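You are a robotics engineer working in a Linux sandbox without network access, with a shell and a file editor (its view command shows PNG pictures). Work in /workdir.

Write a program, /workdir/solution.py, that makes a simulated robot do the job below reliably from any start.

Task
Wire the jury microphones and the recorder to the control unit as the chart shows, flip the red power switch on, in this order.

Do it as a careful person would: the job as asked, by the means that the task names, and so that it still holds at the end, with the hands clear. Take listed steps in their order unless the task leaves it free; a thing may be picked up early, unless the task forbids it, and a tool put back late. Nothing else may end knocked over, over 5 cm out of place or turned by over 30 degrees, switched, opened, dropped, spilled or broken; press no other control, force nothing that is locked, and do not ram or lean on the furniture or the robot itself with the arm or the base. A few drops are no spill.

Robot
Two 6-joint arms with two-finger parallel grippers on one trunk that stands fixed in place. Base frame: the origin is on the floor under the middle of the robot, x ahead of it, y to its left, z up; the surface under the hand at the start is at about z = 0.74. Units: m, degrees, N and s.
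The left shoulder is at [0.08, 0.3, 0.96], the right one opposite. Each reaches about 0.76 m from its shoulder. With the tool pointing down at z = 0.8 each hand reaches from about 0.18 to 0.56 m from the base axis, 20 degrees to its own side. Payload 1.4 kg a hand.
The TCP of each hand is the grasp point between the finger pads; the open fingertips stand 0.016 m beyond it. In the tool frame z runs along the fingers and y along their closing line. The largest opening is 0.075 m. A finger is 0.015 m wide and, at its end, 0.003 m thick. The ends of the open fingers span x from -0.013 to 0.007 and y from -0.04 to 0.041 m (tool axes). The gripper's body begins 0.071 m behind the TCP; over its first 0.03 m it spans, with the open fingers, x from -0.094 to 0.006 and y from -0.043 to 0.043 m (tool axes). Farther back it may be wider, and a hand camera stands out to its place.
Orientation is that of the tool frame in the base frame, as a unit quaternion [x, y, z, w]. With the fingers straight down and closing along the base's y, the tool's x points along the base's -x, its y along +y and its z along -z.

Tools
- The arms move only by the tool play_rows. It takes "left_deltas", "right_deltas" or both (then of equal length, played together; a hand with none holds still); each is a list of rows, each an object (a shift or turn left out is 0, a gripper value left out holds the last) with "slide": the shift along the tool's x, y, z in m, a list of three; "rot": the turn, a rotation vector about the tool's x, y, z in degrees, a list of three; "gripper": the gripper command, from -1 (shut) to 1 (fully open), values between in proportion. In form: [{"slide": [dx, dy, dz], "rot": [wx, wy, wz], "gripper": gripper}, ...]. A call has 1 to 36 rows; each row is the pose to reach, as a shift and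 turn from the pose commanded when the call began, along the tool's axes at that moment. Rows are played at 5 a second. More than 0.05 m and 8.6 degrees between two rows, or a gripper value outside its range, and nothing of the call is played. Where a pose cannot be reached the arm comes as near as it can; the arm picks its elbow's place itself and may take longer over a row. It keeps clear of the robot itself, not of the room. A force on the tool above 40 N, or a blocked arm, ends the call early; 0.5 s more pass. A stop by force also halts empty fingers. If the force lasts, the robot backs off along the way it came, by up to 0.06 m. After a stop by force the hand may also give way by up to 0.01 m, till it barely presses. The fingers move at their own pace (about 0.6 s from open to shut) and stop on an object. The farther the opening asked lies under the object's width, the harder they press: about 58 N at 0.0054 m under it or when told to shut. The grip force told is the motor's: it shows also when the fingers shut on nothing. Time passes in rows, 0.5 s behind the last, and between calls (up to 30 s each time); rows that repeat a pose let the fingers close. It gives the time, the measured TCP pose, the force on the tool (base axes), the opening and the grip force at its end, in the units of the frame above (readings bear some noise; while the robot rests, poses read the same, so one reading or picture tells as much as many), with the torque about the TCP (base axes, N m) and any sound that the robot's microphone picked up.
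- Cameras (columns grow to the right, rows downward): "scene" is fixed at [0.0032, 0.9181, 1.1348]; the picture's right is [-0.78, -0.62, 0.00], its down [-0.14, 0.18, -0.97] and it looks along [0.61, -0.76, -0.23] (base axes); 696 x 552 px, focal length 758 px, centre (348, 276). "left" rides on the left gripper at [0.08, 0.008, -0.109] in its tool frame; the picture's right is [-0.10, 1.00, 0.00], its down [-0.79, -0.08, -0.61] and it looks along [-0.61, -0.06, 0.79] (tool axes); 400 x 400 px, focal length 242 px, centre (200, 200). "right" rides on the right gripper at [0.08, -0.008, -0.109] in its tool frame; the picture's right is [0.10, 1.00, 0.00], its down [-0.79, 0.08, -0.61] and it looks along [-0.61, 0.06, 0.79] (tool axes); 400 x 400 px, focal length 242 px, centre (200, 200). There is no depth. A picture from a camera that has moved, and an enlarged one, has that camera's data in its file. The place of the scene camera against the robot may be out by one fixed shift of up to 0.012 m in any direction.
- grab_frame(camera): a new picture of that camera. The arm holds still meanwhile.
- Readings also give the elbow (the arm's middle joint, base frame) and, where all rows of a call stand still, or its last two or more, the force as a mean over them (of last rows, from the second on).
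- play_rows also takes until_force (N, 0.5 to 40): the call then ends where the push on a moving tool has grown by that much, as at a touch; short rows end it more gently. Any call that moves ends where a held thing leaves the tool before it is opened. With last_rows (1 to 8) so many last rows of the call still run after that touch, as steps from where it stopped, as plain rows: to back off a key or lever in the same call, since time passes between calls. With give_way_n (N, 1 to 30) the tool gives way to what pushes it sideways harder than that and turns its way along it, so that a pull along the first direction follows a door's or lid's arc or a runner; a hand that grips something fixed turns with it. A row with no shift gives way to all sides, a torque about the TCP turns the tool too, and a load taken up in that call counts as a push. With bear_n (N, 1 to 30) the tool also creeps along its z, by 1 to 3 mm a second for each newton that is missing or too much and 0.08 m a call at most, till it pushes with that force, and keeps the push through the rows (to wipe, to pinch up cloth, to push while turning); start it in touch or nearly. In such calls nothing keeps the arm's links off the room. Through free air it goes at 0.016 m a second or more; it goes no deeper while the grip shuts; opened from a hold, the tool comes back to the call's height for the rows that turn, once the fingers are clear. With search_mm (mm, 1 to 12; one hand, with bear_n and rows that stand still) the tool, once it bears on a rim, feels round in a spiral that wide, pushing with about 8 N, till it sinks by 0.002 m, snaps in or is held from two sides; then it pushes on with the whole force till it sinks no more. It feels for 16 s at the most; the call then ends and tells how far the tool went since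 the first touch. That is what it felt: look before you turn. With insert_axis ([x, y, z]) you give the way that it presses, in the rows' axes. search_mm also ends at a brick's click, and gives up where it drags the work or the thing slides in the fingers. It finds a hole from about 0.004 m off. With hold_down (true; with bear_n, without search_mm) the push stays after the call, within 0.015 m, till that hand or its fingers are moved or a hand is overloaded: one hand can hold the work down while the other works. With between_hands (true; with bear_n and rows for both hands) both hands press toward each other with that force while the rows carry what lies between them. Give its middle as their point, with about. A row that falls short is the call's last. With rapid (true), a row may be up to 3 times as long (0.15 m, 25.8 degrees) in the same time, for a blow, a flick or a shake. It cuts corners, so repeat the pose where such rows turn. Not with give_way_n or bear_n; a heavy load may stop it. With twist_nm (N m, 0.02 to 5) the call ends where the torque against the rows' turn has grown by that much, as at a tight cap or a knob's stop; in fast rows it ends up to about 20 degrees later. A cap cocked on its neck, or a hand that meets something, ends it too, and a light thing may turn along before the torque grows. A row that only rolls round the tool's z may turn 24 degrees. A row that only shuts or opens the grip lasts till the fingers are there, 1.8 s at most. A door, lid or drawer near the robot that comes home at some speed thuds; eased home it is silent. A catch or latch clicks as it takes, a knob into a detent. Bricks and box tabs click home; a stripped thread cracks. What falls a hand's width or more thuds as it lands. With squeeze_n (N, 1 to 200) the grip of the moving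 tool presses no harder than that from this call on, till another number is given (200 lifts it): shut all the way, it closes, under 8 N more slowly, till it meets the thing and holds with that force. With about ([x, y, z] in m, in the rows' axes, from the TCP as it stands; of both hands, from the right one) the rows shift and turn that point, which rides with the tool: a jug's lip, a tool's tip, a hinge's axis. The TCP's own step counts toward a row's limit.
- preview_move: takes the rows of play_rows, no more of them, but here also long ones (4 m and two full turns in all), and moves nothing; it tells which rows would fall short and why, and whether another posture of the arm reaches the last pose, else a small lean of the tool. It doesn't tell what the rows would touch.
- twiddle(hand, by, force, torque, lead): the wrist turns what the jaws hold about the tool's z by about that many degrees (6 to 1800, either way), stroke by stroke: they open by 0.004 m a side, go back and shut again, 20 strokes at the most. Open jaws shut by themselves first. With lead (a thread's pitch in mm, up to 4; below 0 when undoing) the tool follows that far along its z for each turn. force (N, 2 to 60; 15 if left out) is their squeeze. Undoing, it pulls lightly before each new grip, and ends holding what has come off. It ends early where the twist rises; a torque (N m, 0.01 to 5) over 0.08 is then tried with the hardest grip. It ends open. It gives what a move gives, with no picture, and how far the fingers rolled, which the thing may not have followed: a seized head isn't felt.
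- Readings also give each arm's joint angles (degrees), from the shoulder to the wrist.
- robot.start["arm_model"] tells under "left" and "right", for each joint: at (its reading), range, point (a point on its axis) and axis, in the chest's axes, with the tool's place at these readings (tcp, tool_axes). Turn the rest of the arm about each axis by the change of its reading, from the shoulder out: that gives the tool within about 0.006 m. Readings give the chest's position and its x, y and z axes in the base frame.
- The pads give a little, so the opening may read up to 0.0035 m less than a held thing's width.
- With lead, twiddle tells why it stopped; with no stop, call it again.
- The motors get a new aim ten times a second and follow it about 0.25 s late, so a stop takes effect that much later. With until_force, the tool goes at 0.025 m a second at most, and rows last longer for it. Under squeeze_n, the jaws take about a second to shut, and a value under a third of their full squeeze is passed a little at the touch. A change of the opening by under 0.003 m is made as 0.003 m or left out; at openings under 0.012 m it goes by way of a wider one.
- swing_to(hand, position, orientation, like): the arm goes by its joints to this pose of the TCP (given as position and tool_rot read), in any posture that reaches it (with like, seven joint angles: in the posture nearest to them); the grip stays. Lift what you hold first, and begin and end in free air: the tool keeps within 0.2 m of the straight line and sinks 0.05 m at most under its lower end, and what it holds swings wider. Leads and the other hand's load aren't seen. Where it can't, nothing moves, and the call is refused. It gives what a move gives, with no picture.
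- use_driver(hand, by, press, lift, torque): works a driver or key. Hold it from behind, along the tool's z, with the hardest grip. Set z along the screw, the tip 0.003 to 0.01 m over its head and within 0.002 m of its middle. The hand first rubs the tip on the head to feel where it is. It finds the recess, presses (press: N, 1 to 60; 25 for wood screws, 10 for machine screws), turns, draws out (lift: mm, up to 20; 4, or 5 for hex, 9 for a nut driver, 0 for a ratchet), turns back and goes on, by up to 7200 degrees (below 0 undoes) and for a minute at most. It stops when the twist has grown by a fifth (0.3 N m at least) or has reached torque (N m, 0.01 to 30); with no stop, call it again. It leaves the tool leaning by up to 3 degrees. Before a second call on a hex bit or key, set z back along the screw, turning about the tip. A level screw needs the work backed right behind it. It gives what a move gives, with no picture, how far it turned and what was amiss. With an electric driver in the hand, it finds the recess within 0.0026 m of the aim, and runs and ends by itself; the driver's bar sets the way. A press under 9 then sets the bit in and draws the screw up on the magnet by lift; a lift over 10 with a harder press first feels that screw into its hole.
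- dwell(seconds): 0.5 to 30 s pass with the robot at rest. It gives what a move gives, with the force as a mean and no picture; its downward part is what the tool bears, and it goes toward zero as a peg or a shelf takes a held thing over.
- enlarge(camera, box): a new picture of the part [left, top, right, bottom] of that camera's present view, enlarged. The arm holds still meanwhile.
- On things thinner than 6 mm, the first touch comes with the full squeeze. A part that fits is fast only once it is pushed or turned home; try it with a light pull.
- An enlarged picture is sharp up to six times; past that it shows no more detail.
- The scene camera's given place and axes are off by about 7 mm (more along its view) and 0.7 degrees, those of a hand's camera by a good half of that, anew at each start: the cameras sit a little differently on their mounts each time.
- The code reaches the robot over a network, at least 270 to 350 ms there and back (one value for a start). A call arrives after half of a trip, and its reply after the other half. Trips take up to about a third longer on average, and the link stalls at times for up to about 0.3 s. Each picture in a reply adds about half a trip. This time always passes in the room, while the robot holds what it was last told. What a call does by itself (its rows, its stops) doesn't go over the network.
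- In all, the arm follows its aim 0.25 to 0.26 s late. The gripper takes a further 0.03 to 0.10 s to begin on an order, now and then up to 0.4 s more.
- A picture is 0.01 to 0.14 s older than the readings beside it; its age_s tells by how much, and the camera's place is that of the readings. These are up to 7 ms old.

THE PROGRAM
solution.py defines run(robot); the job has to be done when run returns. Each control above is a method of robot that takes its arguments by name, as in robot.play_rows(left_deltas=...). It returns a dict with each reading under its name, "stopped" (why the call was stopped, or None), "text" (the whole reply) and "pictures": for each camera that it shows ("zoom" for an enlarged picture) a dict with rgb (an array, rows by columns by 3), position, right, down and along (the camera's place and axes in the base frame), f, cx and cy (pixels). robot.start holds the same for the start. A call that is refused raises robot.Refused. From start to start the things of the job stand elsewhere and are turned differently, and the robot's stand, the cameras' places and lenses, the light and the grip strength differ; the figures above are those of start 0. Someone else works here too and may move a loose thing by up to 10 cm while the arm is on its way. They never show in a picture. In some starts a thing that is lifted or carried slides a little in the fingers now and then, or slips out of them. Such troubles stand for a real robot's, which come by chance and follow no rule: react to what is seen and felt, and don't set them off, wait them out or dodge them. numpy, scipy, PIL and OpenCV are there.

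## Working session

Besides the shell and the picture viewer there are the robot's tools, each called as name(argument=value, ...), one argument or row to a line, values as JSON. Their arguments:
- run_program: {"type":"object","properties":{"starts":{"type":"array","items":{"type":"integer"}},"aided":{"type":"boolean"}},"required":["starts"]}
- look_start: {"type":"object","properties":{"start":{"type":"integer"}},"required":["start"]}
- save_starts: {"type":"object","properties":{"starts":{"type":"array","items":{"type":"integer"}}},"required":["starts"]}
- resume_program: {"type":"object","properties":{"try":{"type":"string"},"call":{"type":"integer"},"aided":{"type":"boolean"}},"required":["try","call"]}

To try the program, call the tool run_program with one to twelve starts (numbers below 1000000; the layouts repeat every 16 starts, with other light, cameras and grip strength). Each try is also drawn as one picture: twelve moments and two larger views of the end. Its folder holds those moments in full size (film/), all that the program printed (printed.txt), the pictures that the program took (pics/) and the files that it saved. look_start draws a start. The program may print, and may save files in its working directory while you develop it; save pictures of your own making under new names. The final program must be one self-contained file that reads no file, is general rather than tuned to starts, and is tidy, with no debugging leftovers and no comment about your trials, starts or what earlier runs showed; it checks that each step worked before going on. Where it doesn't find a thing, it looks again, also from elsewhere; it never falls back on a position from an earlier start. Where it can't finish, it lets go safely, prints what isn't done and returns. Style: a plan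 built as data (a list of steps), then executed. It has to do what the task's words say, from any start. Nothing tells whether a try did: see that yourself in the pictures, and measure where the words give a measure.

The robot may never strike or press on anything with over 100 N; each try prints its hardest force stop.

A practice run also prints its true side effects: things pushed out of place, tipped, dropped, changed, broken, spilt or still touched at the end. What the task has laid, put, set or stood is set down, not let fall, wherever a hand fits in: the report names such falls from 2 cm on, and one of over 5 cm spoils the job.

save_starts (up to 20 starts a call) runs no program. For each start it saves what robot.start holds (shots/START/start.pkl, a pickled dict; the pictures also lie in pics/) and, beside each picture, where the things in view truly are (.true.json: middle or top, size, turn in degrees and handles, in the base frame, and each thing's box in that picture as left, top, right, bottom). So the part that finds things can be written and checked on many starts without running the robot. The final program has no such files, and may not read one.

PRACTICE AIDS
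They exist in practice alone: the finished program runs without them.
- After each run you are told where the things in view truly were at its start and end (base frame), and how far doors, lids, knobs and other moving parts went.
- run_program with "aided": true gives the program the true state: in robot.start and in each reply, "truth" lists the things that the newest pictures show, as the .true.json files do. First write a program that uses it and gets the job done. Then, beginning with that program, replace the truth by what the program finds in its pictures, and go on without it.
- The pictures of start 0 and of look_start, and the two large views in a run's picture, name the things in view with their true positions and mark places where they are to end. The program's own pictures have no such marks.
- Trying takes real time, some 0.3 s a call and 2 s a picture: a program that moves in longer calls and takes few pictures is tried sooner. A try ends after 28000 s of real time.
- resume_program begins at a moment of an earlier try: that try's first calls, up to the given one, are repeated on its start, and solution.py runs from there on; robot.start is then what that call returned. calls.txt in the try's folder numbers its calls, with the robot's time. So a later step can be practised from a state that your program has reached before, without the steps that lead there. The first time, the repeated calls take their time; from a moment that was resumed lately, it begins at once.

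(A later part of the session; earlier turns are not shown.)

```bash
cd /workdir && export OMP_NUM_THREADS=1 OPENBLAS_NUM_THREADS=1 && python dev/sum.py 27 75 84 99 115 2>&1 | fold -w 230; cat src/p4_boxes.py
```

```text
== 75 1114s | rrIN@43 L12.9 | clREC@103 L12.4 | m3IN@153 R13.3 | m2OUT@203 R11.7 | m2IN@254 R13.1 | m1OUT@304 R12.7 | m1IN@354 run-13/38 {left arm was stopped on its way@364} | m1IN@380 L14.5 | clMICS@442 STOP(blocked)@495 L16.1!N
O ? STOP(blocked)@535 L14.8!NO ? L17.3!NO <stuck True@577> <press_again@579> {plug has fallen out@587} | clMICS@600 run0/22 L10.7 knob:False knob:True
== 84 869s | rrIN@37 L13.6 | clREC@91 L12.3 | m3IN@139 R14.8 | m2OUT@194 R11.7 | m1OUT@244 R12.8 | m2IN@298 run-21/46 {fingers closed to 0.0 mm@309} | m2IN@324 <tug@324> {plug had to be drawn into open@335} | m2IN@351 run-31/56 R1
3.4 | m1IN@406 L10.9 | clMICS@451 L13.0 knob:False knob:True
== 99 1094s | rrIN@37 L10.6 | clREC@84 L10.0 | m3IN@136 R14.1 | m2OUT@186 R14.2 | m2IN@234 R11.8 | m1OUT@284 R11.5 | clMICS@332 {left arm was stopped on its way@342} | m1IN@361 <set_down@369> | m1IN@392 <set_down@400> | m1IN@424 R
12.6 | clMICS@479 run-22/47 L16.5!NO L5.8!NO L17.3!NO L14.5 knob:False knob:True
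== 115 948s | rrIN@37 L14.2 | clREC@87 L12.3 | m3IN@139 R14.1 | m2OUT@189 R12.6 | m2IN@237 R11.5 | m1OUT@282 R12.1 | clMICS@332 {left arm was stopped on its way@342} | m1IN@361 <set_down@369> | m1IN@392 <set_down@400> | m1IN@424 R
12.3 | clMICS@476 run-19/44 L11.9 knob:False knob:True


# ------------------------------------------------- boxes and arm calibration

WINDOW = np.array([17, -17, 29, -16]) * MM  # left, right, top and bottom of a socket with its label
COARSE, FINE = 1.2 * MM, 0.5 * MM  # the sizes of a template's pixels


@functools.lru_cache(maxsize=None)
def socket_template(kind, label, pitch):
    """How a socket and its label look, filtered as the pictures are."""
    fine = 0.2 * MM
    left, _, top, _ = WINDOW
    rows, columns = window_grid(WINDOW, pitch).shape[:2]
    face, plate, hole, ink, line = (70, 125, 65, 190, 170) if kind.dark else (135, 82, 62, 55, 140)
    image = np.full((round(rows * pitch / fine), round(columns * pitch / fine)), face, np.uint8)

    def pixel(offset, height):
        return round((left - offset) / fine), round((top - height) / fine)

    cv2.rectangle(image, pixel(*PLATE / 2), pixel(*-PLATE / 2), plate, -1)
    for shade, thickness in ((hole, -1), (line, 3)):
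        if kind.sockets[label][1] == "blue":
            cv2.rectangle(image, pixel(*SLOT / 2), pixel(*-SLOT / 2), shade, thickness)
        else:
            cv2.circle(image, pixel(0, 0), round(RING / 2 / fine), shade, thickness)
    x0, y0 = pixel(LABEL_WIDTH[label] / 2, LABEL_BAND[1])
    x1, y1 = pixel(-LABEL_WIDTH[label] / 2, LABEL_BAND[0])
    image[lettering(label, (x0, y0, x1, y1), image.shape)] = ink
    image = cv2.resize(image.astype(np.float32), (columns, rows), interpolation=cv2.INTER_AREA)
    return band_pass(image, np.ones_like(image), pitch)


def lettering(text, frame, shape):
    """A mask of this shape with the text stretched to fill a frame."""
    letters = np.zeros((120, 400), np.uint8)
    cv2.putText(letters, text, (20, 90), cv2.FONT_HERSHEY_SIMPLEX, 2.6, 255, 10)
    x, y, w, h = cv2.boundingRect(letters)
    sx, sy = (frame[2] - frame[0]) / w, (frame[3] - frame[1]) / h
    place = np.array([[sx, 0, frame[0] - x * sx], [0, sy, frame[1] - y * sy]])
    return cv2.warpAffine(letters, place, shape[::-1]) > 127


def window_grid(bounds, pitch):
    """The points of a window on a box's front, in a socket's frame, one for each pixel."""
    left, right, top, bottom = bounds
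    columns, rows = np.round(np.array([left - right, top - bottom]) / pitch + 1e-6).astype(int)
    offsets, heights = np.meshgrid(left - (np.arange(columns) + 0.5) * pitch, top - (np.arange(rows) + 0.5) * pitch)
    return np.stack([np.zeros_like(offsets), offsets, heights], -1)


def band_pass(image, mask, pitch):
    def blur(sigma):
        return cv2.GaussianBlur(image * mask, (0, 0), sigma) / (cv2.GaussianBlur(mask, (0, 0), sigma) + 1e-3)
    return blur(0.9 * MM / pitch) - blur(6 * MM / pitch)


def match_socket(picture, template, socket, margins, pitch, visible):
    """Look for a socket in its front's plane around this pose. Gives (score, point) of the matches, best first."""
    across, upward = np.round(np.array(margins) / pitch).astype(int)
    grid = window_grid(WINDOW + np.array([across, -across, upward, -upward]) * pitch, pitch)
    pixels = picture.project(socket.apply(grid))
    usable = (picture.read("bare", pixels) > 0.99).astype(np.float32)
    scores = masked_match(band_pass(picture.read("grey", pixels), usable, pitch), usable, template, visible)
    rows, columns = np.nonzero((scores > 0.55) & (scores == ndimage.maximum_filter(scores, 9)))
    points = socket.apply(np.stack([0 * rows, across - columns, upward - rows], -1) * pitch)
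    return sorted(zip(scores[rows, columns], points), key=lambda match: -match[0])


def sight_sockets(picture, kind, label):
    """All sockets of this look in a picture, best first. No place is assumed."""
    found = []
    for x, yaw, y in itertools.product(np.arange(0.42, 0.63, 0.025), np.radians([-14, 0, 14]),
                                       picture.pose.p[1] + np.arange(-0.3, 0.31, 0.12)):
        found += match_socket(picture, socket_template(kind, label, COARSE), level_pose(x, y, TABLE + SOCKET_HEIGHT, yaw),
                              (0.062, 0.05), COARSE, 0.45)
    distinct = []
    for score, point in sorted(found, key=lambda match: -match[0]):
        if all(np.linalg.norm(picture.project(point) - picture.project(other)) > 12 * MM * picture.scale(point)
               for _, other in distinct):
            distinct.append((score, point))
    return distinct


def sight_boxes(picture, kind):
    """All boxes of this kind in a picture, best first, as (score, {label: where its socket is seen})."""
    sockets = [sight_sockets(picture, kind, label) for label in kind.sockets]
    offsets = [offset for offset, _ in kind.sockets.values()]
    boxes = []
    for matches in itertools.product(*sockets):
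        scores, points = zip(*matches)
        x = np.mean(points, axis=0)[0]
        rays = np.array(points) - picture.pose.p
        points = picture.pose.p + rays * (x - picture.pose.p[0]) / rays[:, :1]
        spacing = offsets[0] - offsets[-1]
        if np.linalg.norm(points[0] - points[-1] - [0, spacing, 0]) <= 0.25 * spacing:
            boxes.append((np.mean(scores), dict(zip(kind.sockets, points))))
    return sorted(boxes, key=lambda box: -box[0])


def socket_edges(kind, label):
    """Points on a socket's printed edges in the box's frame, with outward normals and the kind of each edge."""
    offset, colour = kind.sockets[label]
    places, normals, signs = [], [], []
    outlines = [(PLATE, 3.8 * MM, 5, -1 if kind.dark else 1)]
    if colour == "blue":
        outlines.append((SLOT, 2.2 * MM, 3, 0))
    else:
        for angle in np.arange(12) * np.pi / 6:
            normals.append([np.cos(angle), np.sin(angle)])
            places.append(np.array(normals[-1]) * RING / 2)
            signs.append(0)
    for size, corner, count, sign in outlines:
        for normal in np.array([[1, 0], [-1, 0], [0, 1], [0, -1]]):
            for share in np.linspace(-1, 1, count):
                places.append(normal * size / 2 + share * normal[::-1] * (size / 2 - corner))
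                normals.append(normal)
                signs.append(sign)
    points = np.insert(np.array(places) + [offset, SOCKET_HEIGHT], 0, 0, axis=1)
    return points, np.insert(np.array(normals, float), 0, 0, axis=1), np.array(signs)


class Room:
    """The boxes' places and both arms' errors, estimated together by an iterated Kalman filter."""

    VIEW_SPREAD = np.r_[[0.8 * MM] * 3, np.radians([0.25] * 3)]
    BOX_SPREAD = np.array([0.05, 0.05, 0.3, 0.8 * MM, 0.01])  # x, y, yaw, and the lift and roll from a cable beneath

    def __init__(self, arms):
        self.arms = arms
        size = len(Arm.ERROR_SPREAD)
        self.index = {side: np.arange(size) + k * size for k, side in enumerate(arms)}
        self.index.update({name: np.arange(5) + len(arms) * size + 5 * k for k, name in enumerate(BOXES)})
        spread = np.concatenate([Arm.ERROR_SPREAD] * len(arms) + [self.BOX_SPREAD] * len(BOXES))
        self.state, self.covariance = np.zeros(len(spread)), np.diag(spread ** 2)
        self.known = set()
        self.plugged = {}
        self.looks = {(name, label): (0.0, socket_template(kind, label, FINE))
                      for name, kind in BOXES.items() for label in kind.sockets}

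    def box(self, name, state=None):
        """A box's frame: under the middle of its front, x into the box, y to the left."""
        x, y, yaw, lift, roll = (self.state if state is None else state)[self.index[name]]
        return level_pose(x, y, TABLE + lift, yaw) @ Pose(turn([roll, 0, 0]), np.zeros(3))

    def socket(self, name, label, state=None):
        return self.box(name, state).advanced(0, BOXES[name].sockets[label][0], SOCKET_HEIGHT)

    def free_sockets(self, name):
        return [label for label in BOXES[name].sockets if (name, label) not in self.plugged]

    def in_open(self, points):
        """Whether these points of the table lie in front of the row of boxes."""
        clear = points[..., 0] < max(self.box(name).p[0] for name in self.known) + 0.04
        for name in self.known:
            local = self.box(name).inverse().apply(points)
            clear &= (local[..., 0] < -3 * MM) | (np.abs(local[..., 1]) > BOXES[name].width / 2 + 15 * MM)
        for socket in self.plugged:
            local = self.socket(*socket).inverse().apply(points)
            clear &= (local[..., 0] < -28 * MM) | (np.abs(local[..., 1]) > 28 * MM)
        return clear

    def beneath(self, points):
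        """Whether these points of the table lie under a box."""
        return np.any([(np.abs(self.box(name).advanced(x=BOX_DEPTH / 2).inverse().apply(points)[..., :2])
                        < np.array([BOX_DEPTH, BOXES[name].width]) / 2 - 3 * MM).all(-1) for name in self.known], axis=0)

    def overshadows(self, socket, point):
        """Whether a plug in this socket, with its cable, would hang over this point of the table."""
        ahead, aside, _ = self.socket(*socket).inverse().apply(point)
        return ahead > -85 * MM and abs(aside) < 40 * MM

    def nearest_socket(self, point, colour):
        sockets = [(name, label) for name, kind in BOXES.items() for label, (_, takes) in kind.sockets.items() if takes == colour]
        return min(sockets, key=lambda socket: np.linalg.norm(self.socket(*socket).p - point))

    def front_line(self, right=-1.0, left=1.0):
        """How far forward the boxes stand between these two values of y."""
        fronts = np.vstack([self.box(name).apply(np.linspace(-0.5, 0.5, 5)[:, None] * [0, BOXES[name].width, 0]) for name in BOXES])
        beside = np.maximum(right - fronts[:, 1], fronts[:, 1] - left).clip(0)
        return fronts[beside <= beside.min() + 0.05, 0].min()

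    def clearance(self, points):
        """The least distance of these points from the boxes and the plugs in them; below 0 if one is inside."""
        blocks = [(self.box(name).advanced(x=BOX_DEPTH / 2), [BOX_DEPTH, BOXES[name].width, 2 * BOX_HEIGHT])
                  for name in self.known]
        blocks += [(self.socket(*socket).advanced(x=-kind.stiff / 2), [kind.stiff, kind.width + 4 * MM, kind.height])
                   for socket, kind in self.plugged.items()]
        least = np.inf
        for middle, size in blocks:
            beyond = np.abs(middle.inverse().apply(points)) - np.array(size) / 2
            least = min(least, (np.linalg.norm(beyond.clip(0), axis=1) + beyond.max(1).clip(None, 0)).min())
        return least

    def loosen(self, name, shift, angle):
        """Allow for a box having moved."""
        self.covariance[self.index[name], self.index[name]] += np.square([shift, shift, angle, 0.3 * MM, 0.003])

    def follow(self, name, label, plug):
        """Take a box to have gone along with the plug that was pushed into it."""
        front = level_pose(*plug.p, plug.yaw).advanced(y=-BOXES[name].sockets[label][0])
        self.state[self.index[name][:3]] = *front.p[:2], plug.yaw
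        self.loosen(name, 3 * MM, 0.04)

    def find_again(self, picture, name):
        """Look for a box that has been moved, by a free socket that no other box accounts for."""
        kind = BOXES[name]
        others = [self.socket(other, label).p for other in self.known - {name} for label in BOXES[other].sockets]
        for label in self.free_sockets(name):
            for score, point in sight_sockets(picture, kind, label)[:3]:
                point = picture.on_plane(picture.project(point), TABLE + SOCKET_HEIGHT)
                shift = point - self.socket(name, label).p
                if (score > kind.least_score and np.linalg.norm(shift) < 0.13
                        and np.linalg.norm(others - point, axis=1).min() > 25 * MM):
                    before = self.state.copy(), self.covariance.copy()
                    self.state[self.index[name][:2]] += shift[:2]
                    self.loosen(name, 20 * MM, 0.2)
                    if any(seen == name for seen, _ in self.observe([picture], reach=12 * MM)):
                        return True
                    self.state, self.covariance = before
        return False

    def _place_camera(self, picture, state, view):
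        picture.arm.errors = state[self.index[picture.arm.side]]
        picture.pose = (picture.arm.corrected(picture.read_tool, picture.joints) @ picture.arm.mount).nudged(view)

    def _solve(self, pictures, marks, state):
        """Fit the state and this view's own error to marks (picture, box, points, normals, pixels, sigma)."""
        size = len(self.state)
        information = np.zeros((size + 6, size + 6))
        information[:size, :size] = np.linalg.inv(self.covariance)
        information[size:, size:] = np.diag(self.VIEW_SPREAD ** -2)
        prior = np.r_[self.state, np.zeros(6)]
        for limit in (None, None, 12, 6, 4, 4):
            total, pull = information.copy(), information @ (prior - state)
            for picture in pictures:
                self._place_camera(picture, state, state[size:])
            misfits = []
            for picture, name, points, normals, pixels, sigma in marks:
                box = self.box(name, state)
                points = box.apply(points)
                misfit = ((pixels - picture.project(points)) * normals).sum(1) / sigma
                slopes = picture.slopes(points, normals) / sigma
                by_view = np.hstack([-slopes, np.cross(slopes, points - picture.pose.p)])
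                rows = np.zeros((len(points), size + 6))
                rows[:, size:] = by_view
                rows[:, self.index[picture.arm.side]] = by_view @ picture.arm.error_slopes(
                    picture.read_tool, picture.joints, picture.pose.p)
                by_turn = np.cross(points - box.p, slopes)
                rows[:, self.index[name]] = np.c_[slopes[:, :2], by_turn[:, 2], slopes[:, 2], by_turn @ box.R[:, 0]]
                weight = 1 / (1 + np.abs(misfit) / 3) if limit is None else tukey(misfit, limit)
                total += rows.T @ (weight[:, None] * rows)
                pull += rows.T @ (weight * misfit)
                misfits.append(misfit)
            state = state + np.linalg.solve(total, pull)
        for picture in pictures:
            self._place_camera(picture, state, state[size:])
        surprise = (state - prior) @ information @ (state - prior)
        return state, np.linalg.inv(total)[:size, :size], misfits, surprise

    @staticmethod
    def _point_mark(picture, name, label, seen, sigma):
        point = np.array([0, BOXES[name].sockets[label][0], SOCKET_HEIGHT])
        return (picture, name, np.array([point] * 2), np.eye(2), np.array([picture.project(seen)] * 2),
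                sigma * picture.scale(seen))

    def introduce(self, picture, sightings):
        """Start from rough sightings {name: {label: point}} of boxes, then measure them."""
        marks = []
        for name, sockets in sightings.items():
            if name not in self.known:
                index = self.index[name]
                self.state[index] = [*np.mean(list(sockets.values()), axis=0)[:2], 0, 0, 0]
                self.covariance[index, :] = self.covariance[:, index] = 0
                self.covariance[index, index] = self.BOX_SPREAD ** 2
            marks += [self._point_mark(picture, name, label, point, 1.2 * MM) for label, point in sockets.items()]
        state = self._solve([picture], marks, np.r_[self.state, np.zeros(6)])[0]
        seen = self.observe([picture], sightings, state=state)
        self.known.update(name for name, _ in seen)
        return seen

    def observe(self, pictures, names=None, reach=10 * MM, depths=(0,), state=None):
        """Measure the sockets that these pictures, all from one pose, show. Gives the sockets that were seen."""
        size = len(self.state)
        state = np.r_[self.state, np.zeros(6)] if state is None else state
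        sockets, scores, centres, edges = [], [], [], []
        for picture, name in itertools.product(pictures, sorted(self.known if names is None else names)):
            self._place_camera(picture, state, state[size:])
            for label in self.free_sockets(name):
                socket = self.socket(name, label, state)
                pixel, facing = picture.project(socket.p), unit(socket.p - picture.pose.p) @ socket.R[:, 0]
                if facing < 0.45 or (pixel < 0).any() or (pixel > picture.rgb.shape[1::-1]).any():
                    continue
                matches = [match for depth in depths for match in match_socket(
                    picture, self.looks[name, label][1], socket.advanced(depth), (reach, min(reach, 16 * MM)), FINE, 0.28)]
                for score, point in sorted(matches, key=lambda match: -match[0])[:1]:
                    sockets.append((picture, name, label))
                    scores.append(score)
                    centres.append(self._point_mark(picture, name, label, point, 0.6 * MM))
        seen, clear = set(), []
        if sockets:
            for search in (1.6 * MM, 1.0 * MM, 0.7 * MM):
                state = self._solve(pictures, edges + centres, state)[0]
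                edges = [self._edge_marks(*socket, state, search) for socket in sockets]
            state, covariance, misfits, surprise = self._solve(pictures, edges + centres, state)
            for (picture, name, label), score, mark, misfit in zip(sockets, scores, edges, misfits):
                normals = mark[3][np.abs(misfit) < 2.5]
                framed = len(normals) >= 10 and (np.abs(normals) > 0.7).sum(0).min() >= 3
                if framed or score > 0.75 and len(normals) >= 6 or score > 0.87 and len(normals) >= 3:
                    seen.add((name, label))
                if len(normals) >= 18:
                    clear.append((picture, (name, label)))
            if seen and surprise < 80:
                self.state, self.covariance = state[:size], covariance
                for picture, socket in clear:
                    self._learn_look(picture, socket)
                return seen
        for picture in pictures:
            self._place_camera(picture, self.state, np.zeros(6))
        return set()

    def _learn_look(self, picture, socket):
        """Take a socket's template from this picture, if it shows all of it and in more detail than before."""
        pose = self.socket(*socket)
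        pixels = picture.project(pose.apply(window_grid(WINDOW, FINE)))
        detail = picture.scale(pose.p) * unit(pose.p - picture.pose.p) @ pose.R[:, 0]
        whole = picture.read("free", pixels).min() > 0.99 and picture.read("bare", pixels).mean() > 0.8
        if whole and detail > self.looks[socket][0]:
            grey = picture.read("grey", pixels)
            self.looks[socket] = detail, band_pass(grey, np.ones_like(grey), FINE)

    def _edge_marks(self, picture, name, label, state, search):
        box = self.box(name, state)
        local, outwards, signs = socket_edges(BOXES[name], label)
        points, outwards = box.apply(local), outwards @ box.R.T
        pixels, normals = picture.edge_normals(points, np.cross(outwards, box.R[:, 0]), outwards)
        scale = picture.scale(points.mean(0))
        offset, strength = picture.find_edges("grey", pixels, normals, max(1.5, search * scale), signs,
                                              length=np.where(signs == 0, 0.8, 1.6) * MM * scale, mask="bare")
        good = (strength > 1.5) & ((signs != 0) | (scale > 2.5 / MM))
        pixels = pixels + offset[:, None] * normals
        return picture, name, local[good], normals[good], pixels[good], 0.25 + 0.04 * MM * scale
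```

```bash
cd /workdir && cat src/p5_plugs.py src/p6_grasps.py
```

```text
# --------------------------------------------------------------------- plugs

def ring(x, radius, count=16):
    angles = (np.arange(count) + 0.5) * 2 * np.pi / count
    return np.c_[np.full(count, x), radius * np.cos(angles), radius * np.sin(angles)]


class PlugKind:
    """A plug's shape as convex clouds. Its frame lies in the middle of the body's front, x toward the tip."""

    def __init__(self, colour, length, width, height, rounding, relief, tip):
        self.colour, self.length, self.width, self.height, self.tip = colour, length, width, height, tip[0]
        self.metal = np.array(list(itertools.product((0, 1), (-0.6, 0.6), (-0.6, 0.6)))) * tip
        if colour == "red":
            radius = (width / 2 - rounding) / np.cos(np.pi / 8)
            core = np.vstack([ring(-rounding, radius, 8), ring(rounding - length, radius, 8)])
        else:
            half = np.array([length, width, height]) / 2 - rounding
            core = np.array(list(itertools.product((-1, 1), repeat=3))) * half - [length / 2, 0, 0]
        ball = unit(np.array([way for way in itertools.product((-1, 0, 1), repeat=3) if any(way)], float))
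        self.body = (core[:, None] + rounding * ball).reshape(-1, 3)
        relief_length, thick, thin = relief
        self.tail = length + relief_length
        self.stiff = self.tail + 12 * MM
        self.relief = np.vstack([ring(-length, thick), ring(-self.tail, thin)])
        self.stub = np.vstack([ring(-self.tail, thin), ring(-self.tail - 25 * MM, thin + 2 * MM)])
        self.middle = np.array([-length / 2, 0, 0])


PLUGS = {
    "blue": PlugKind("blue", 30 * MM, 17 * MM, 14 * MM, 1.8 * MM, np.array([11, 4.75, 3]) * MM, np.array([12, 12, 8.4]) * MM),
    "red": PlugKind("red", 30 * MM, 13.5 * MM, 13.5 * MM, 0.3 * MM, np.array([11, 4.75, 3]) * MM, np.array([29, 6.2, 6.2]) * MM),
}


def hull_of(picture, cloud):
    """The corners of a convex cloud's outline, as points and as pixels."""
    pixels = picture.project(cloud).astype(np.float32)
    order = cv2.convexHull(pixels, returnPoints=False)[:, 0]
    return cloud[order], pixels[order]


def plug_outline(picture, kind, pose):
    """Points along the plug's outline, their pixels and outward pixel normals."""
    hulls = [hull_of(picture, pose.apply(cloud)) for cloud in (kind.body, kind.relief, kind.stub)]
    margin = 0.8 * MM * picture.scale(pose.p)
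    outline = []
    for hull, count in zip(hulls, (72, 24)):
        corners, pixels = hull
        sides = np.roll(pixels, -1, 0) - pixels
        lengths = np.linalg.norm(sides, axis=1)
        ends = np.cumsum(lengths)
        for place in (np.arange(count) + 0.5) * ends[-1] / count:
            k = np.searchsorted(ends, place)
            share = 1 - (ends[k] - place) / lengths[k]
            pixel = pixels[k] + share * sides[k]
            if all(other is hull or cv2.pointPolygonTest(other[1], tuple(map(float, pixel)), True) < -margin
                   for other in hulls):
                point = corners[k] + share * (corners[(k + 1) % len(corners)] - corners[k])
                outline.append(np.r_[point, sides[k, 1] / lengths[k], -sides[k, 0] / lengths[k]])
    points, normals = np.hsplit(np.array(outline), [3])
    return points, picture.project(points), normals


def fit_plug(pictures, kind, prior, spread, start=None, reaches=(3, 3, 2, 1.5, 1, 0.7, 0.7)):
    """Fit a plug's outline, with a prior pose and its spread about the body's middle in the plug's axes.

    Gives the pose and the share of the visible outline that agrees with it.
    """
    pose = start or prior
    axes = np.kron(np.eye(2), prior.R)
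    information = axes @ np.diag(np.asarray(spread) ** -2.0) @ axes.T
    for reach in reaches:
        middle = pose.apply(kind.middle)
        total = information.copy()
        pull = information @ np.r_[prior.apply(kind.middle) - middle, turn_vector(prior.R @ pose.R.T)]
        agreed = []
        for picture in pictures:
            scale = picture.scale(middle)
            points, pixels, normals = plug_outline(picture, kind, pose)
            search = max(reach * MM * scale, 1.5)
            offset, strength = picture.find_edges(kind.colour, pixels, normals, search, -1, length=0.5 * MM * scale)
            sigma = 0.4 + 0.15 * MM * scale
            visible = picture.read("free", pixels + 3 * normals) > 0.99
            found = pixels + offset[:, None] * normals
            inside, outside = (picture.read(kind.colour, found + way * (1.5 + sigma) * normals) for way in (-1, 1))
            usable = visible & (outside < 0.6 * inside)
            weight = usable * np.clip(strength / 6 - 0.5, 0, 1) * tukey(offset, 1.1 * search) / sigma ** 2
            slopes = picture.slopes(points, normals)
            slopes = np.hstack([slopes, np.cross(points - middle, slopes)])
            total += slopes.T @ (weight[:, None] * slopes)
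            pull += slopes.T @ (weight * offset)
            agreed += list(((weight > 0) & (np.abs(offset) < 2 * sigma))[visible])
        step = np.linalg.solve(total, pull)
        pose = Pose(pose.R, middle).nudged(step).advanced(*-kind.middle)
    return pose, np.sum(agreed) / max(len(agreed), 20)


def fit_held(picture, kind, held):
    """Fit a plug that the pads have squared up; it may have slid or pivoted between them. Poses in the tool frame."""
    side = np.array([0.0, 1.0, 0.0])
    across = held.R[:, np.abs(held.R[1]).argmax()]
    middle = held.apply(kind.middle) * (1 - side)
    squared = Pose(turn(np.cross(across * np.sign(across[1]), side)) @ held.R, middle).advanced(*-kind.middle)
    prior = picture.tool @ squared
    on_side = abs(held.R[1, 2]) > 0.7
    shift, angle = np.array([0.25, 3]) * MM, np.radians([4, 0.3])
    spread = np.r_[2.5 * MM, shift[::-1] if on_side else shift, np.radians(1), angle[::-1] if on_side else angle]
    upward = prior.R[:, 1 if on_side else 2]
    fits = [fit_plug([picture], kind, prior, spread, start=prior.shifted(lift * MM * upward)) for lift in (0, 3, -3, 6, -6)]
    pose, agreed = max(fits, key=lambda fit: fit[1])
    return picture.tool.inverse() @ pose, agreed


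def slide_outline(picture, kind, pose, reach):
    """Slide the plug's outline over the picture, at its height. Gives the best score and the pose there."""
    _, pixels, normals = plug_outline(picture, kind, pose)
    middle, name = pose.apply(kind.middle), "is " + kind.colour
    pitch = MM * picture.scale(middle)
    steps = np.arange(-reach / MM, reach / MM + 0.1) * pitch
    shifts = np.stack(np.meshgrid(steps, steps), -1).reshape(-1, 1, 2)
    inside, outside = (picture.read(name, pixels + shifts + way * 1.3 * pitch * normals) for way in (-1, 1))
    cable, tip = (picture.read(name, picture.project(pose.apply(np.outer(places, [1, 0, 0]))) + shifts).mean(1)
                  for places in (-kind.tail + np.array([6, 3, 0, -3]) * MM, np.array([8, 10, 12]) * MM))
    scores = 0.8 * (inside * (1 - 0.7 * outside)).mean(1) + 0.2 * (cable - tip)
    best = picture.on_plane(picture.project(middle) + shifts[scores.argmax(), 0], middle[2])
    return scores.max(), pose.shifted(best - middle)


@dataclass
class Plug:
    """A loose plug as it was last seen."""
    kind: PlugKind
    pose: Pose
    score: float
    anchor: np.ndarray = None  # where its cable is pinned under a box

    @property
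    def middle(self):
        return self.pose.apply(self.kind.middle)

    @property
    def roll(self):
        """How far it is rolled from lying flat, in degrees; a round plug lies flat on any side."""
        if self.kind.width == self.kind.height:
            return 0.0
        return np.degrees(wrap(2 * np.arctan2(self.pose.R[2, 1], self.pose.R[2, 2])) / 2)

    @property
    def pitch(self):
        """How far it is propped up with its tip down, in degrees; zero if it is about level."""
        pitch = np.degrees(np.arcsin(-self.pose.R[2, 0]))
        return pitch * (abs(pitch) > 8)


def measure_plug(picture, plug, reach):
    """Fit a loose plug to a close picture. It is first tried as lying on the table, unless it was clearly raised."""
    pose, kind = plug.pose, plug.kind
    if plug.middle[2] < TABLE + kind.height / 2 + 4 * MM and not plug.pitch:
        level = level_pose(*plug.middle[:2], TABLE + kind.height / 2, pose.yaw)
        pose = Pose(level.R @ turn([np.radians(plug.roll), 0, 0]), level.p).advanced(*-kind.middle)
    if reach:
        pose = slide_outline(picture, kind, pose, reach)[1]
    pose, agreed = fit_plug([picture], kind, pose, np.r_[10 * MM, 10 * MM, 2 * MM, np.radians([8, 4, 15])])
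    if agreed < 0.65:
        propped, better = fit_propped(picture, plug, max(reach, 8 * MM))
        if better > agreed + 0.15:
            pose, agreed = propped, better
    if agreed < 0.35:
        raise Trouble("the plug isn't where it was")
    return Plug(kind, pose, agreed)


def fit_propped(picture, plug, reach):
    """Fit a plug that its cable holds pitched or rolled, by trying many attitudes. Gives the same as fit_plug."""
    def hover(pose):
        return pose.apply(np.vstack([kind.body, kind.metal, kind.relief]))[:, 2].min() - TABLE

    kind, guesses, fits = plug.kind, [], []
    rolls = (0,) if kind.width == kind.height else (0, -25, 25, -50, 50)
    for angles in itertools.product(rolls, (-15, 0, 15, 30, 45), np.degrees(plug.pose.yaw) + np.arange(-30, 31, 15)):
        pose = Pose(Rotation.from_euler("xyz", angles, degrees=True).as_matrix(), plug.middle).advanced(*-kind.middle)
        guesses.append(slide_outline(picture, kind, pose.shifted(UP * (MM - hover(pose))), reach))
    for _, pose in sorted(guesses, key=lambda guess: -guess[0])[:20]:
        pose, agreed = fit_plug([picture], kind, pose, np.r_[4 * MM, 4 * MM, 2 * MM, np.radians([12, 8, 10])],
                                reaches=(2, 1.5, 1.5, 1, 0.7, 0.7))
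        fits.append((pose, agreed - max(0, abs(hover(pose)) - 5 * MM) / (20 * MM)))
    return max(fits, key=lambda fit: fit[1])


LYING = np.r_[20 * MM, 20 * MM, 1.5 * MM, np.radians([6, 3, 25])]


def sight_plugs(picture, kind, allowed):
    """The plugs of this kind that lie on the table, at places that the given test allows."""
    mask = (picture.channel("is " + kind.colour) * picture.channel("free")).astype(np.uint8)
    tried, plugs = [], []
    for _ in range(2):
        thickness = cv2.GaussianBlur(cv2.distanceTransform(mask, cv2.DIST_L2, 5), (0, 0), 1.5)
        rows, columns = np.nonzero((thickness > 2) & (thickness == ndimage.maximum_filter(thickness, 7)))
        middles = picture.on_plane(np.c_[columns, rows].astype(float), TABLE + kind.height / 2)
        radii = thickness[rows, columns] / picture.scale(middles)
        for radius, middle in sorted(zip(radii, middles), key=lambda spot: -spot[0]):
            if radius < 3.8 * MM or not allowed(middle) or any(np.linalg.norm(middle - spot) < 7 * MM for spot in tried):
                continue
            tried.append(middle)
            guesses = [slide_outline(picture, kind, level_pose(*middle, yaw).advanced(*-kind.middle), 10 * MM)
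                       for yaw in np.radians(np.arange(0, 360, 12))]
            pose = max(guesses, key=lambda guess: guess[0])[1]
            pose, agreed = fit_plug([picture], kind, pose, LYING, reaches=(2.5, 2, 1.5, 1.5))
            plugs.append(Plug(kind, pose, (slide_outline(picture, kind, pose, MM)[0] + agreed) / 2))
            cv2.fillConvexPoly(mask, np.round(hull_of(picture, pose.apply(kind.body))[1]).astype(np.int32), 0)
    return plugs


def distinct_plugs(plugs, least=0.55):
    kept = []
    for plug in sorted(plugs, key=lambda plug: -plug.score):
        if plug.score > least and all(np.linalg.norm(plug.middle - other.middle) > 13 * MM for other in kept):
            kept.append(plug)
    return kept


CABLE_HEIGHT = TABLE + 3 * MM
STRIDE = 6 * MM
LEASH = 150 * MM


def cable_start(picture, plug):
    """Where a plug's cable leaves it and its heading there, as complex numbers in the table's plane."""
    points = plug.pose.apply(plug.kind.stub[[0, 16]] * [1, 0, 0])
    here, beyond = picture.on_plane(picture.project(points), CABLE_HEIGHT)
    return complex(*here[:2]), complex(*unit(beyond - here)[:2])


def on_table(places):
    return np.stack([places.real, places.imag, np.full(places.shape, CABLE_HEIGHT)], -1)


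def follow_cable(picture, plug, in_open, distance):
    """Follow a plug's cable by a beam search. For each stride, gives the length and the paths with their costs, best first."""
    def miss(places):
        points = on_table(places)
        pixels = picture.project(points)
        other = picture.read("is red" if plug.kind.colour == "blue" else "is blue", pixels)
        shown = picture.read("free", pixels) * (1 - other) * in_open(points)
        return (1 - picture.read("is " + plug.kind.colour, pixels)) * (0.3 + 0.7 * shown)

    bends = np.radians([-36, -22, -12, -5, 0, 5, 12, 22, 36])
    place, heading = cable_start(picture, plug)
    paths = (place + 1j * heading * np.arange(-1, 2) * MM)[:, None] + [-STRIDE * heading, 0]
    costs = np.zeros(3)
    for length in np.arange(STRIDE, distance, STRIDE):
        steps = np.diff(paths[:, -2:]) * np.exp(1j * bends)
        places = paths[:, -1:] + steps
        costs = costs[:, None] + 2.5 * bends ** 2 + miss(places) + miss(places - steps / 2)
        order = np.argsort(costs, axis=None)
        cells = np.round(places / (2.5 * MM)) + 1e4 * np.round(np.angle(steps) / 0.2)
        keep = order[np.sort(np.unique(cells.ravel()[order], return_index=True)[1])[:1500]]
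        paths, costs = np.c_[paths[keep // len(bends)], places.ravel()[keep]], costs.ravel()[keep]
        yield length, paths, costs


def find_anchor(pictures, plug, room):
    """The point a leash's length along a plug's cable, if the cable has run under a box by then."""
    ends = [list(follow_cable(picture, plug, room.in_open, LEASH))[-1] for picture in pictures]
    _, paths, _ = min(ends, key=lambda end: end[2][0])
    points = on_table(paths[0])
    return points[-1] if room.beneath(points).sum() > 2 else None


def trace_cable(picture, plug, ends, in_open):
    """How badly a lead's length of cable from one plug fits to ending at each of the others."""
    goals, goal_headings = np.array([cable_start(picture, end) for end in ends]).T[:, :, None]
    best = np.full(len(ends), np.inf)
    for length, paths, costs in follow_cable(picture, plug, in_open, 1.25 * CABLE):
        places, headings = paths[:, -1], (paths[:, -1] - paths[:, -2]) / STRIDE
        arrival = (np.abs(places - goals) / (4 * MM)) ** 2 + (np.abs(headings + goal_headings) / 0.5) ** 2
        best = np.minimum(best, (costs + arrival).min(1) + ((length - CABLE) / (18 * MM)) ** 2)
    return best


def side_by_side(one, other):
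    """How unlike the two ends of a lead that was laid down in a U these plugs lie."""
    along, across, _ = one.pose.R.T @ (other.middle - one.middle)
    return ((along / (20 * MM)) ** 2 + ((abs(across) - 55 * MM) / (14 * MM)) ** 2
            + (wrap(one.pose.yaw - other.pose.yaw) / 0.3) ** 2)


def pairings(items):
    """All ways to pair these items off; of an odd number, one is paired with itself."""
    if len(items) % 2:
        for spare in items:
            for rest in pairings([item for item in items if item != spare]):
                yield [(spare, spare)] + rest
    elif not items:
        yield []
    else:
        for mate in items[1:]:
            for rest in pairings([item for item in items[1:] if item != mate]):
                yield [(items[0], mate)] + rest


# -------------------------------------------------------------------- grasps

GRASP_TILT = 30
GRASP_BACK = 25 * MM  # from the front of a plug's body to the fingertips' rear corner
CARRY_HEIGHT = TABLE + 45 * MM
PINCH_GAP = 15 * MM
AIMS = np.array([(0, 0), (0, 1.8), (0, -1.8), (1.8, 0), (-1.8, 0)]) * MM  # sideways and upward of a socket as seen


def hand_points(arm, gap):
    """Points all over the fingers, the gripper's body and the camera, in the tool frame."""
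    shares = np.linspace(0, 1, 4)[:, None, None]
    fingers = [(part[:4] + shares * (part[4:] - part[:4])).reshape(-1, 3) for part in hand_parts(gap)]
    camera = arm.mount.apply(np.array(list(itertools.product((-16, 16), (-16, 16), (-26, 4)))) * MM)
    return np.vstack(fingers + [camera])


@dataclass
class Grasp:
    """A way to take a plug. held is the plug's pose in the tool frame once the pads have squared it up."""
    arm: Arm
    kind: PlugKind
    tool: Pose
    rise: np.ndarray
    gap: float
    held: Pose
    run_in: float = 0.0  # how far ahead of the grasp the fingers come down, to slide in beneath a crossing cable
    run_out: float = 0.0  # how far the plug is drawn back before it is lifted

    @property
    def heading(self):
        return level_pose(0, 0, 0, np.radians(hand_numbers(self.tool)[4])).R[:, 0]

    @property
    def start(self):
        return self.tool.shifted(self.run_in * self.heading)

    def tool_for(self, plug_pose):
        return plug_pose @ self.held.inverse()

    def resting(self, plug_pose):
        """The tool's pose for laying the plug down below this pose, with room for the fingers to open."""
        tool = self.tool_for(plug_pose)
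        points = np.vstack([plug_pose.apply(self.kind.body), tool.apply(hand_points(self.arm, self.kind.width + 10 * MM))])
        return tool.shifted(UP * (TABLE + 2.5 * MM - points[:, 2].min()))

    @property
    def plug(self):
        return self.arm.tool @ self.held


def make_grasp(arm, plug, tilt, twist, lean, gap, floor):
    """The grasp with the hand at these angles to the plug, and its lower fingertip this high over the table."""
    backward = abs(twist) > 90
    tool = hand_pose(0, 0, 0, tilt, np.degrees(wrap(plug.pose.yaw + np.radians(twist))), lean)
    level = tool.R @ hand_pose(0, 0, 0, tilt).R.T
    squared = Pose(level @ turn([0, np.radians(-plug.pitch if backward else plug.pitch), 0]), plug.middle)
    height = TABLE + floor + (gap / 2 + 2 * MM) * abs(np.sin(np.radians(lean)))
    behind = squared.advanced(x=plug.kind.length / 2 - GRASP_BACK)
    corner = behind.advanced(z=-min(5.5 * MM, behind.p[2] - height)).p
    tool = tool.shifted(corner - tool.apply(FINGERTIP))
    lying = (squared @ level_pose(0, 0, 0, np.pi * backward)).advanced(*-plug.kind.middle)
    return Grasp(arm, plug.kind, tool, level[:, 2], gap, tool.inverse() @ lying)


def lanes(corner, heading, along, across):
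    """A grid of points on either side of a line through this corner, as [side, along, across]."""
    frame = level_pose(*corner, np.arctan2(heading[1], heading[0]))
    return frame.apply([[[(x, side * y, 0) for y in across] for x in along] for side in (-1, 1)])


def clutter(picture, plug, grasp):
    """The share of the table under the closing fingers that cables cover, and whether another plug is in their way."""
    own = hull_of(picture, plug.pose.apply(np.vstack([plug.kind.body, plug.kind.relief])))[1]
    corner = grasp.tool.apply(FINGERTIP)
    margin = 2 * MM * picture.scale(corner)
    across = np.linspace(plug.kind.width / 2 + 3 * MM, grasp.gap / 2 + 3 * MM, 6)
    shares = []
    for name, height, run in (("is lead", 4 * MM, 0), ("is plug", 9 * MM, grasp.run_in)):
        along = np.arange(min(run, 0) - 6 * MM, max(run, 0) + 11 * MM, 2 * MM)
        pixels = picture.project(lanes([*corner[:2], TABLE + height], grasp.heading, along, across)).reshape(-1, 2)
        apart = [cv2.pointPolygonTest(own, tuple(map(float, pixel)), True) < -margin for pixel in pixels]
        shares.append(picture.read(name, pixels) * apart)
    return shares[0].mean(), shares[1].sum() > 2


def crossings(picture, plug):
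    """The places along a plug's axis where another cable comes up to it; none unless it does so on both sides."""
    along = np.arange(-plug.kind.tail - 4 * MM, plug.kind.tip + 12 * MM, 1.5 * MM)
    across = plug.kind.width / 2 + np.array([5, 7, 9]) * MM
    points = lanes(plug.pose.p + UP * 6 * MM, plug.pose.R[:, 0], along, across)
    cable = picture.sample("is lead", points) > picture.sample("is plug", points) + 0.5
    hits = ndimage.maximum_filter1d(cable, 3, axis=1).all(2)
    return along[hits.any(0) & hits.any(1).all()]


def cable_grips(picture, plug, in_open):
    """Places to pinch a plug's cable, as (cost, point, heading toward the plug): in the clear, beyond what crosses it."""
    *_, (_, paths, _) = follow_cable(picture, plug, in_open, 0.11)
    points = on_table(paths[0, 1:])
    headings = -unit(np.gradient(points, axis=0))
    beside = [picture.sample("is lead", lanes(point, heading, np.arange(-12, 13, 2) * MM, np.arange(6, 13, 2) * MM))
              for point, heading in zip(points, headings)]
    crossed = np.array([sides.max((1, 2)).min() > 0.5 for sides in beside]) & (np.arange(len(points)) < 11)
    shown = ndimage.uniform_filter1d(picture.sample("is " + plug.kind.colour, points), 3)
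    return [(k / 5 + 40 * beside[k].mean() + 3 * crossed[k:].any(), points[k], headings[k])
            for k in range(2, len(points) - 1) if shown[k] > 0.8]


def trailed(middle, grip, shift):
    """Where a plug ends up when its cable is drawn from this point by this shift."""
    leash = np.linalg.norm(middle - grip)
    for share in np.linspace(0, 1, 12):
        middle = grip + share * shift + leash * unit(middle - grip - share * shift)
    return middle


def overhead(point, heading, lead=0.0):
    """Poses from which a hand's camera looks steeply down on a point, the steepest first."""
    frame = level_pose(*point, np.radians(heading))
    return [hand_pose(*frame.apply([lead + ahead, 0, 0.09]), tilt, heading) for ahead, tilt in ((0.03, 0), (0.01, 10), (-0.02, 20))]


class Push:
    """Pushes a held plug along its axis with a chosen force, by leading the soft joints."""

    # What the wrist gives, for each newton, beyond what the readings show.
    GIVE_BACK, GIVE_DOWN, GIVE_PITCH = 0.25 * MM, 0.15 * MM, 0.14
    # Small motions that free a stuck plug: sideways and upward in mm, pitch and yaw in degrees.
    STILL = [(0, 0, 0, 0)]
    SEEKING = np.array([(4, 0, 0, 0), (0, 2, 0, 0), (-4, 0, 0, 0), (0, -2, 0, 0)] + STILL)
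    ROCKING = [[(0, 0, -2.5, 0), (0, 0, 2.5, 0)] + STILL, [(0, 0, 0, 5), (0, 0, 0, -5)] + STILL]

    def __init__(self, grasp):
        self.grasp, self.arm = grasp, grasp.arm
        self.force = 0.0
        self.slack = self.arm.slack
        self.arm.clicked = False

    def bear(self, aim, motions):
        """Push toward this pose of the plug. Gives how far the plug has stayed behind it, or None after a stop."""
        load = self.arm.yielding(self.grasp.plug.p, self.force * aim.R[:, 0]) @ self.slack
        commands = []
        for sideways, upward, pitch, yaw in motions:
            rocked = Pose(turn(np.radians([0, pitch - self.GIVE_PITCH * self.force, yaw])),
                          np.array([0, sideways * MM, upward * MM + self.GIVE_DOWN * self.force]))
            commands += [self.arm.as_read(self.grasp.tool_for(aim @ rocked)) @ load] * min(2, len(motions))
        if self.arm.steer(*commands, stride=8 * MM):
            return -aim.inverse().apply(self.grasp.plug.p)[0]
        return None

    def feed(self, mouth):
        """Bring the tip into the socket with little force. Gives whether it went in."""
        pauses = 0
        for _ in range(32):
            ahead, *aside = mouth.inverse().apply(self.grasp.plug.p)
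            depth = self.grasp.kind.tip + ahead - self.GIVE_BACK * self.force
            if depth > 6 * MM:
                return True
            if self.force > 5.5:
                break
            pause = -7 * MM < depth < -2 * MM and np.hypot(*aside) > 0.8 * MM and not self.force and pauses < 6
            pauses += pause
            motions = self.SEEKING * max(1, 0.55 * self.force - 0.8) if self.force > 3 else self.STILL
            lag = self.bear(mouth.advanced(x=ahead + 4 * MM * (not pause)), motions)
            if lag is None:
                break
            if depth < -6 * MM or pause:
                self.slack = self.slack.toward(self.arm.slack, 0.5)
            else:
                self.force = max(0.0, self.force + 0.2 * lag / MM)
        return False

    def press(self, height):
        """Press harder and harder, going along with the box if it slides, until the plug clicks or the force is spent."""
        start, spent = self.grasp.plug, 0
        for stroke in range(70):
            plug = self.grasp.plug
            if self.arm.clicked or spent > 3 or start.inverse().apply(plug.p)[0] > self.grasp.kind.tip + 0.12:
                return
            aim = level_pose(*plug.p[:2], height, plug.yaw).advanced(x=2 * MM)
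            lag = self.bear(aim, self.ROCKING[stroke % 2] if self.force > 10 else self.STILL)
            if lag is None:
                return
            if lag > -2 * MM:
                limit = self.arm.strongest(plug.p, aim.R[:, 0])
                spent += self.force >= limit - 0.5
                self.force = min(limit, self.force + 1.5)

    def relax(self):
        if not self.force:
            return
        eased = self.arm.read_tool.shifted(-self.GIVE_BACK * self.force * self.grasp.plug.R[:, 0])
        self.arm.steer(eased @ self.slack, stride=15 * MM)
        self.force = 0.0
        self.arm.steer(self.arm.read_tool)

    def is_stuck(self):
        """Whether the socket holds the plug against a pull that is too light to drag the box."""
        self.relax()
        start = self.grasp.plug
        self.arm.steer(self.arm.command.shifted(-11 * MM * start.R[:, 0]), stride=5 * MM)
        followed = -start.inverse().apply(self.grasp.plug.p)[0]
        self.arm.steer(self.arm.read_tool)
        return followed < 5 * MM


# -------------------------------------------------------------------- switch

KNOB = np.array([35, 0, 67]) * MM  # the middle of its travel, in the control unit's frame
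KNOB_SIZE = np.array([16, 12, 18]) * MM
KNOB_TRAVEL = 14 * MM
KNOB_GAP = 50 * MM


def sight_knob(picture, box):
    """The pose of the switch's knob and whether it stands at ON, the right end of its dark plate; None if unseen."""
    knob = box.advanced(*KNOB)
    count, _, sizes, centres = cv2.connectedComponentsWithStats(picture.channel("is red").astype(np.uint8))
    for blob in range(1, count):
        middle = picture.on_plane(centres[blob], knob.p[2])
        area = sizes[blob, cv2.CC_STAT_AREA] / picture.scale(middle) ** 2
        if np.linalg.norm(middle - knob.p) < 30 * MM and 150 * MM ** 2 < area < 480 * MM ** 2:
            beside = lanes(middle - UP * KNOB_SIZE[2] / 2, box.R[:, 0], np.arange(-6, 3) * MM, np.arange(16, 29, 0.5) * MM)
            shades = picture.sample("grey", beside).mean(1) + 1
            right, left = (shades[:, 5:] / shades[:, :-5]).max(1)
            if max(left, right) > 1.3 * min(left, right):
                return Pose(box.R, middle), left > right
    return None
```

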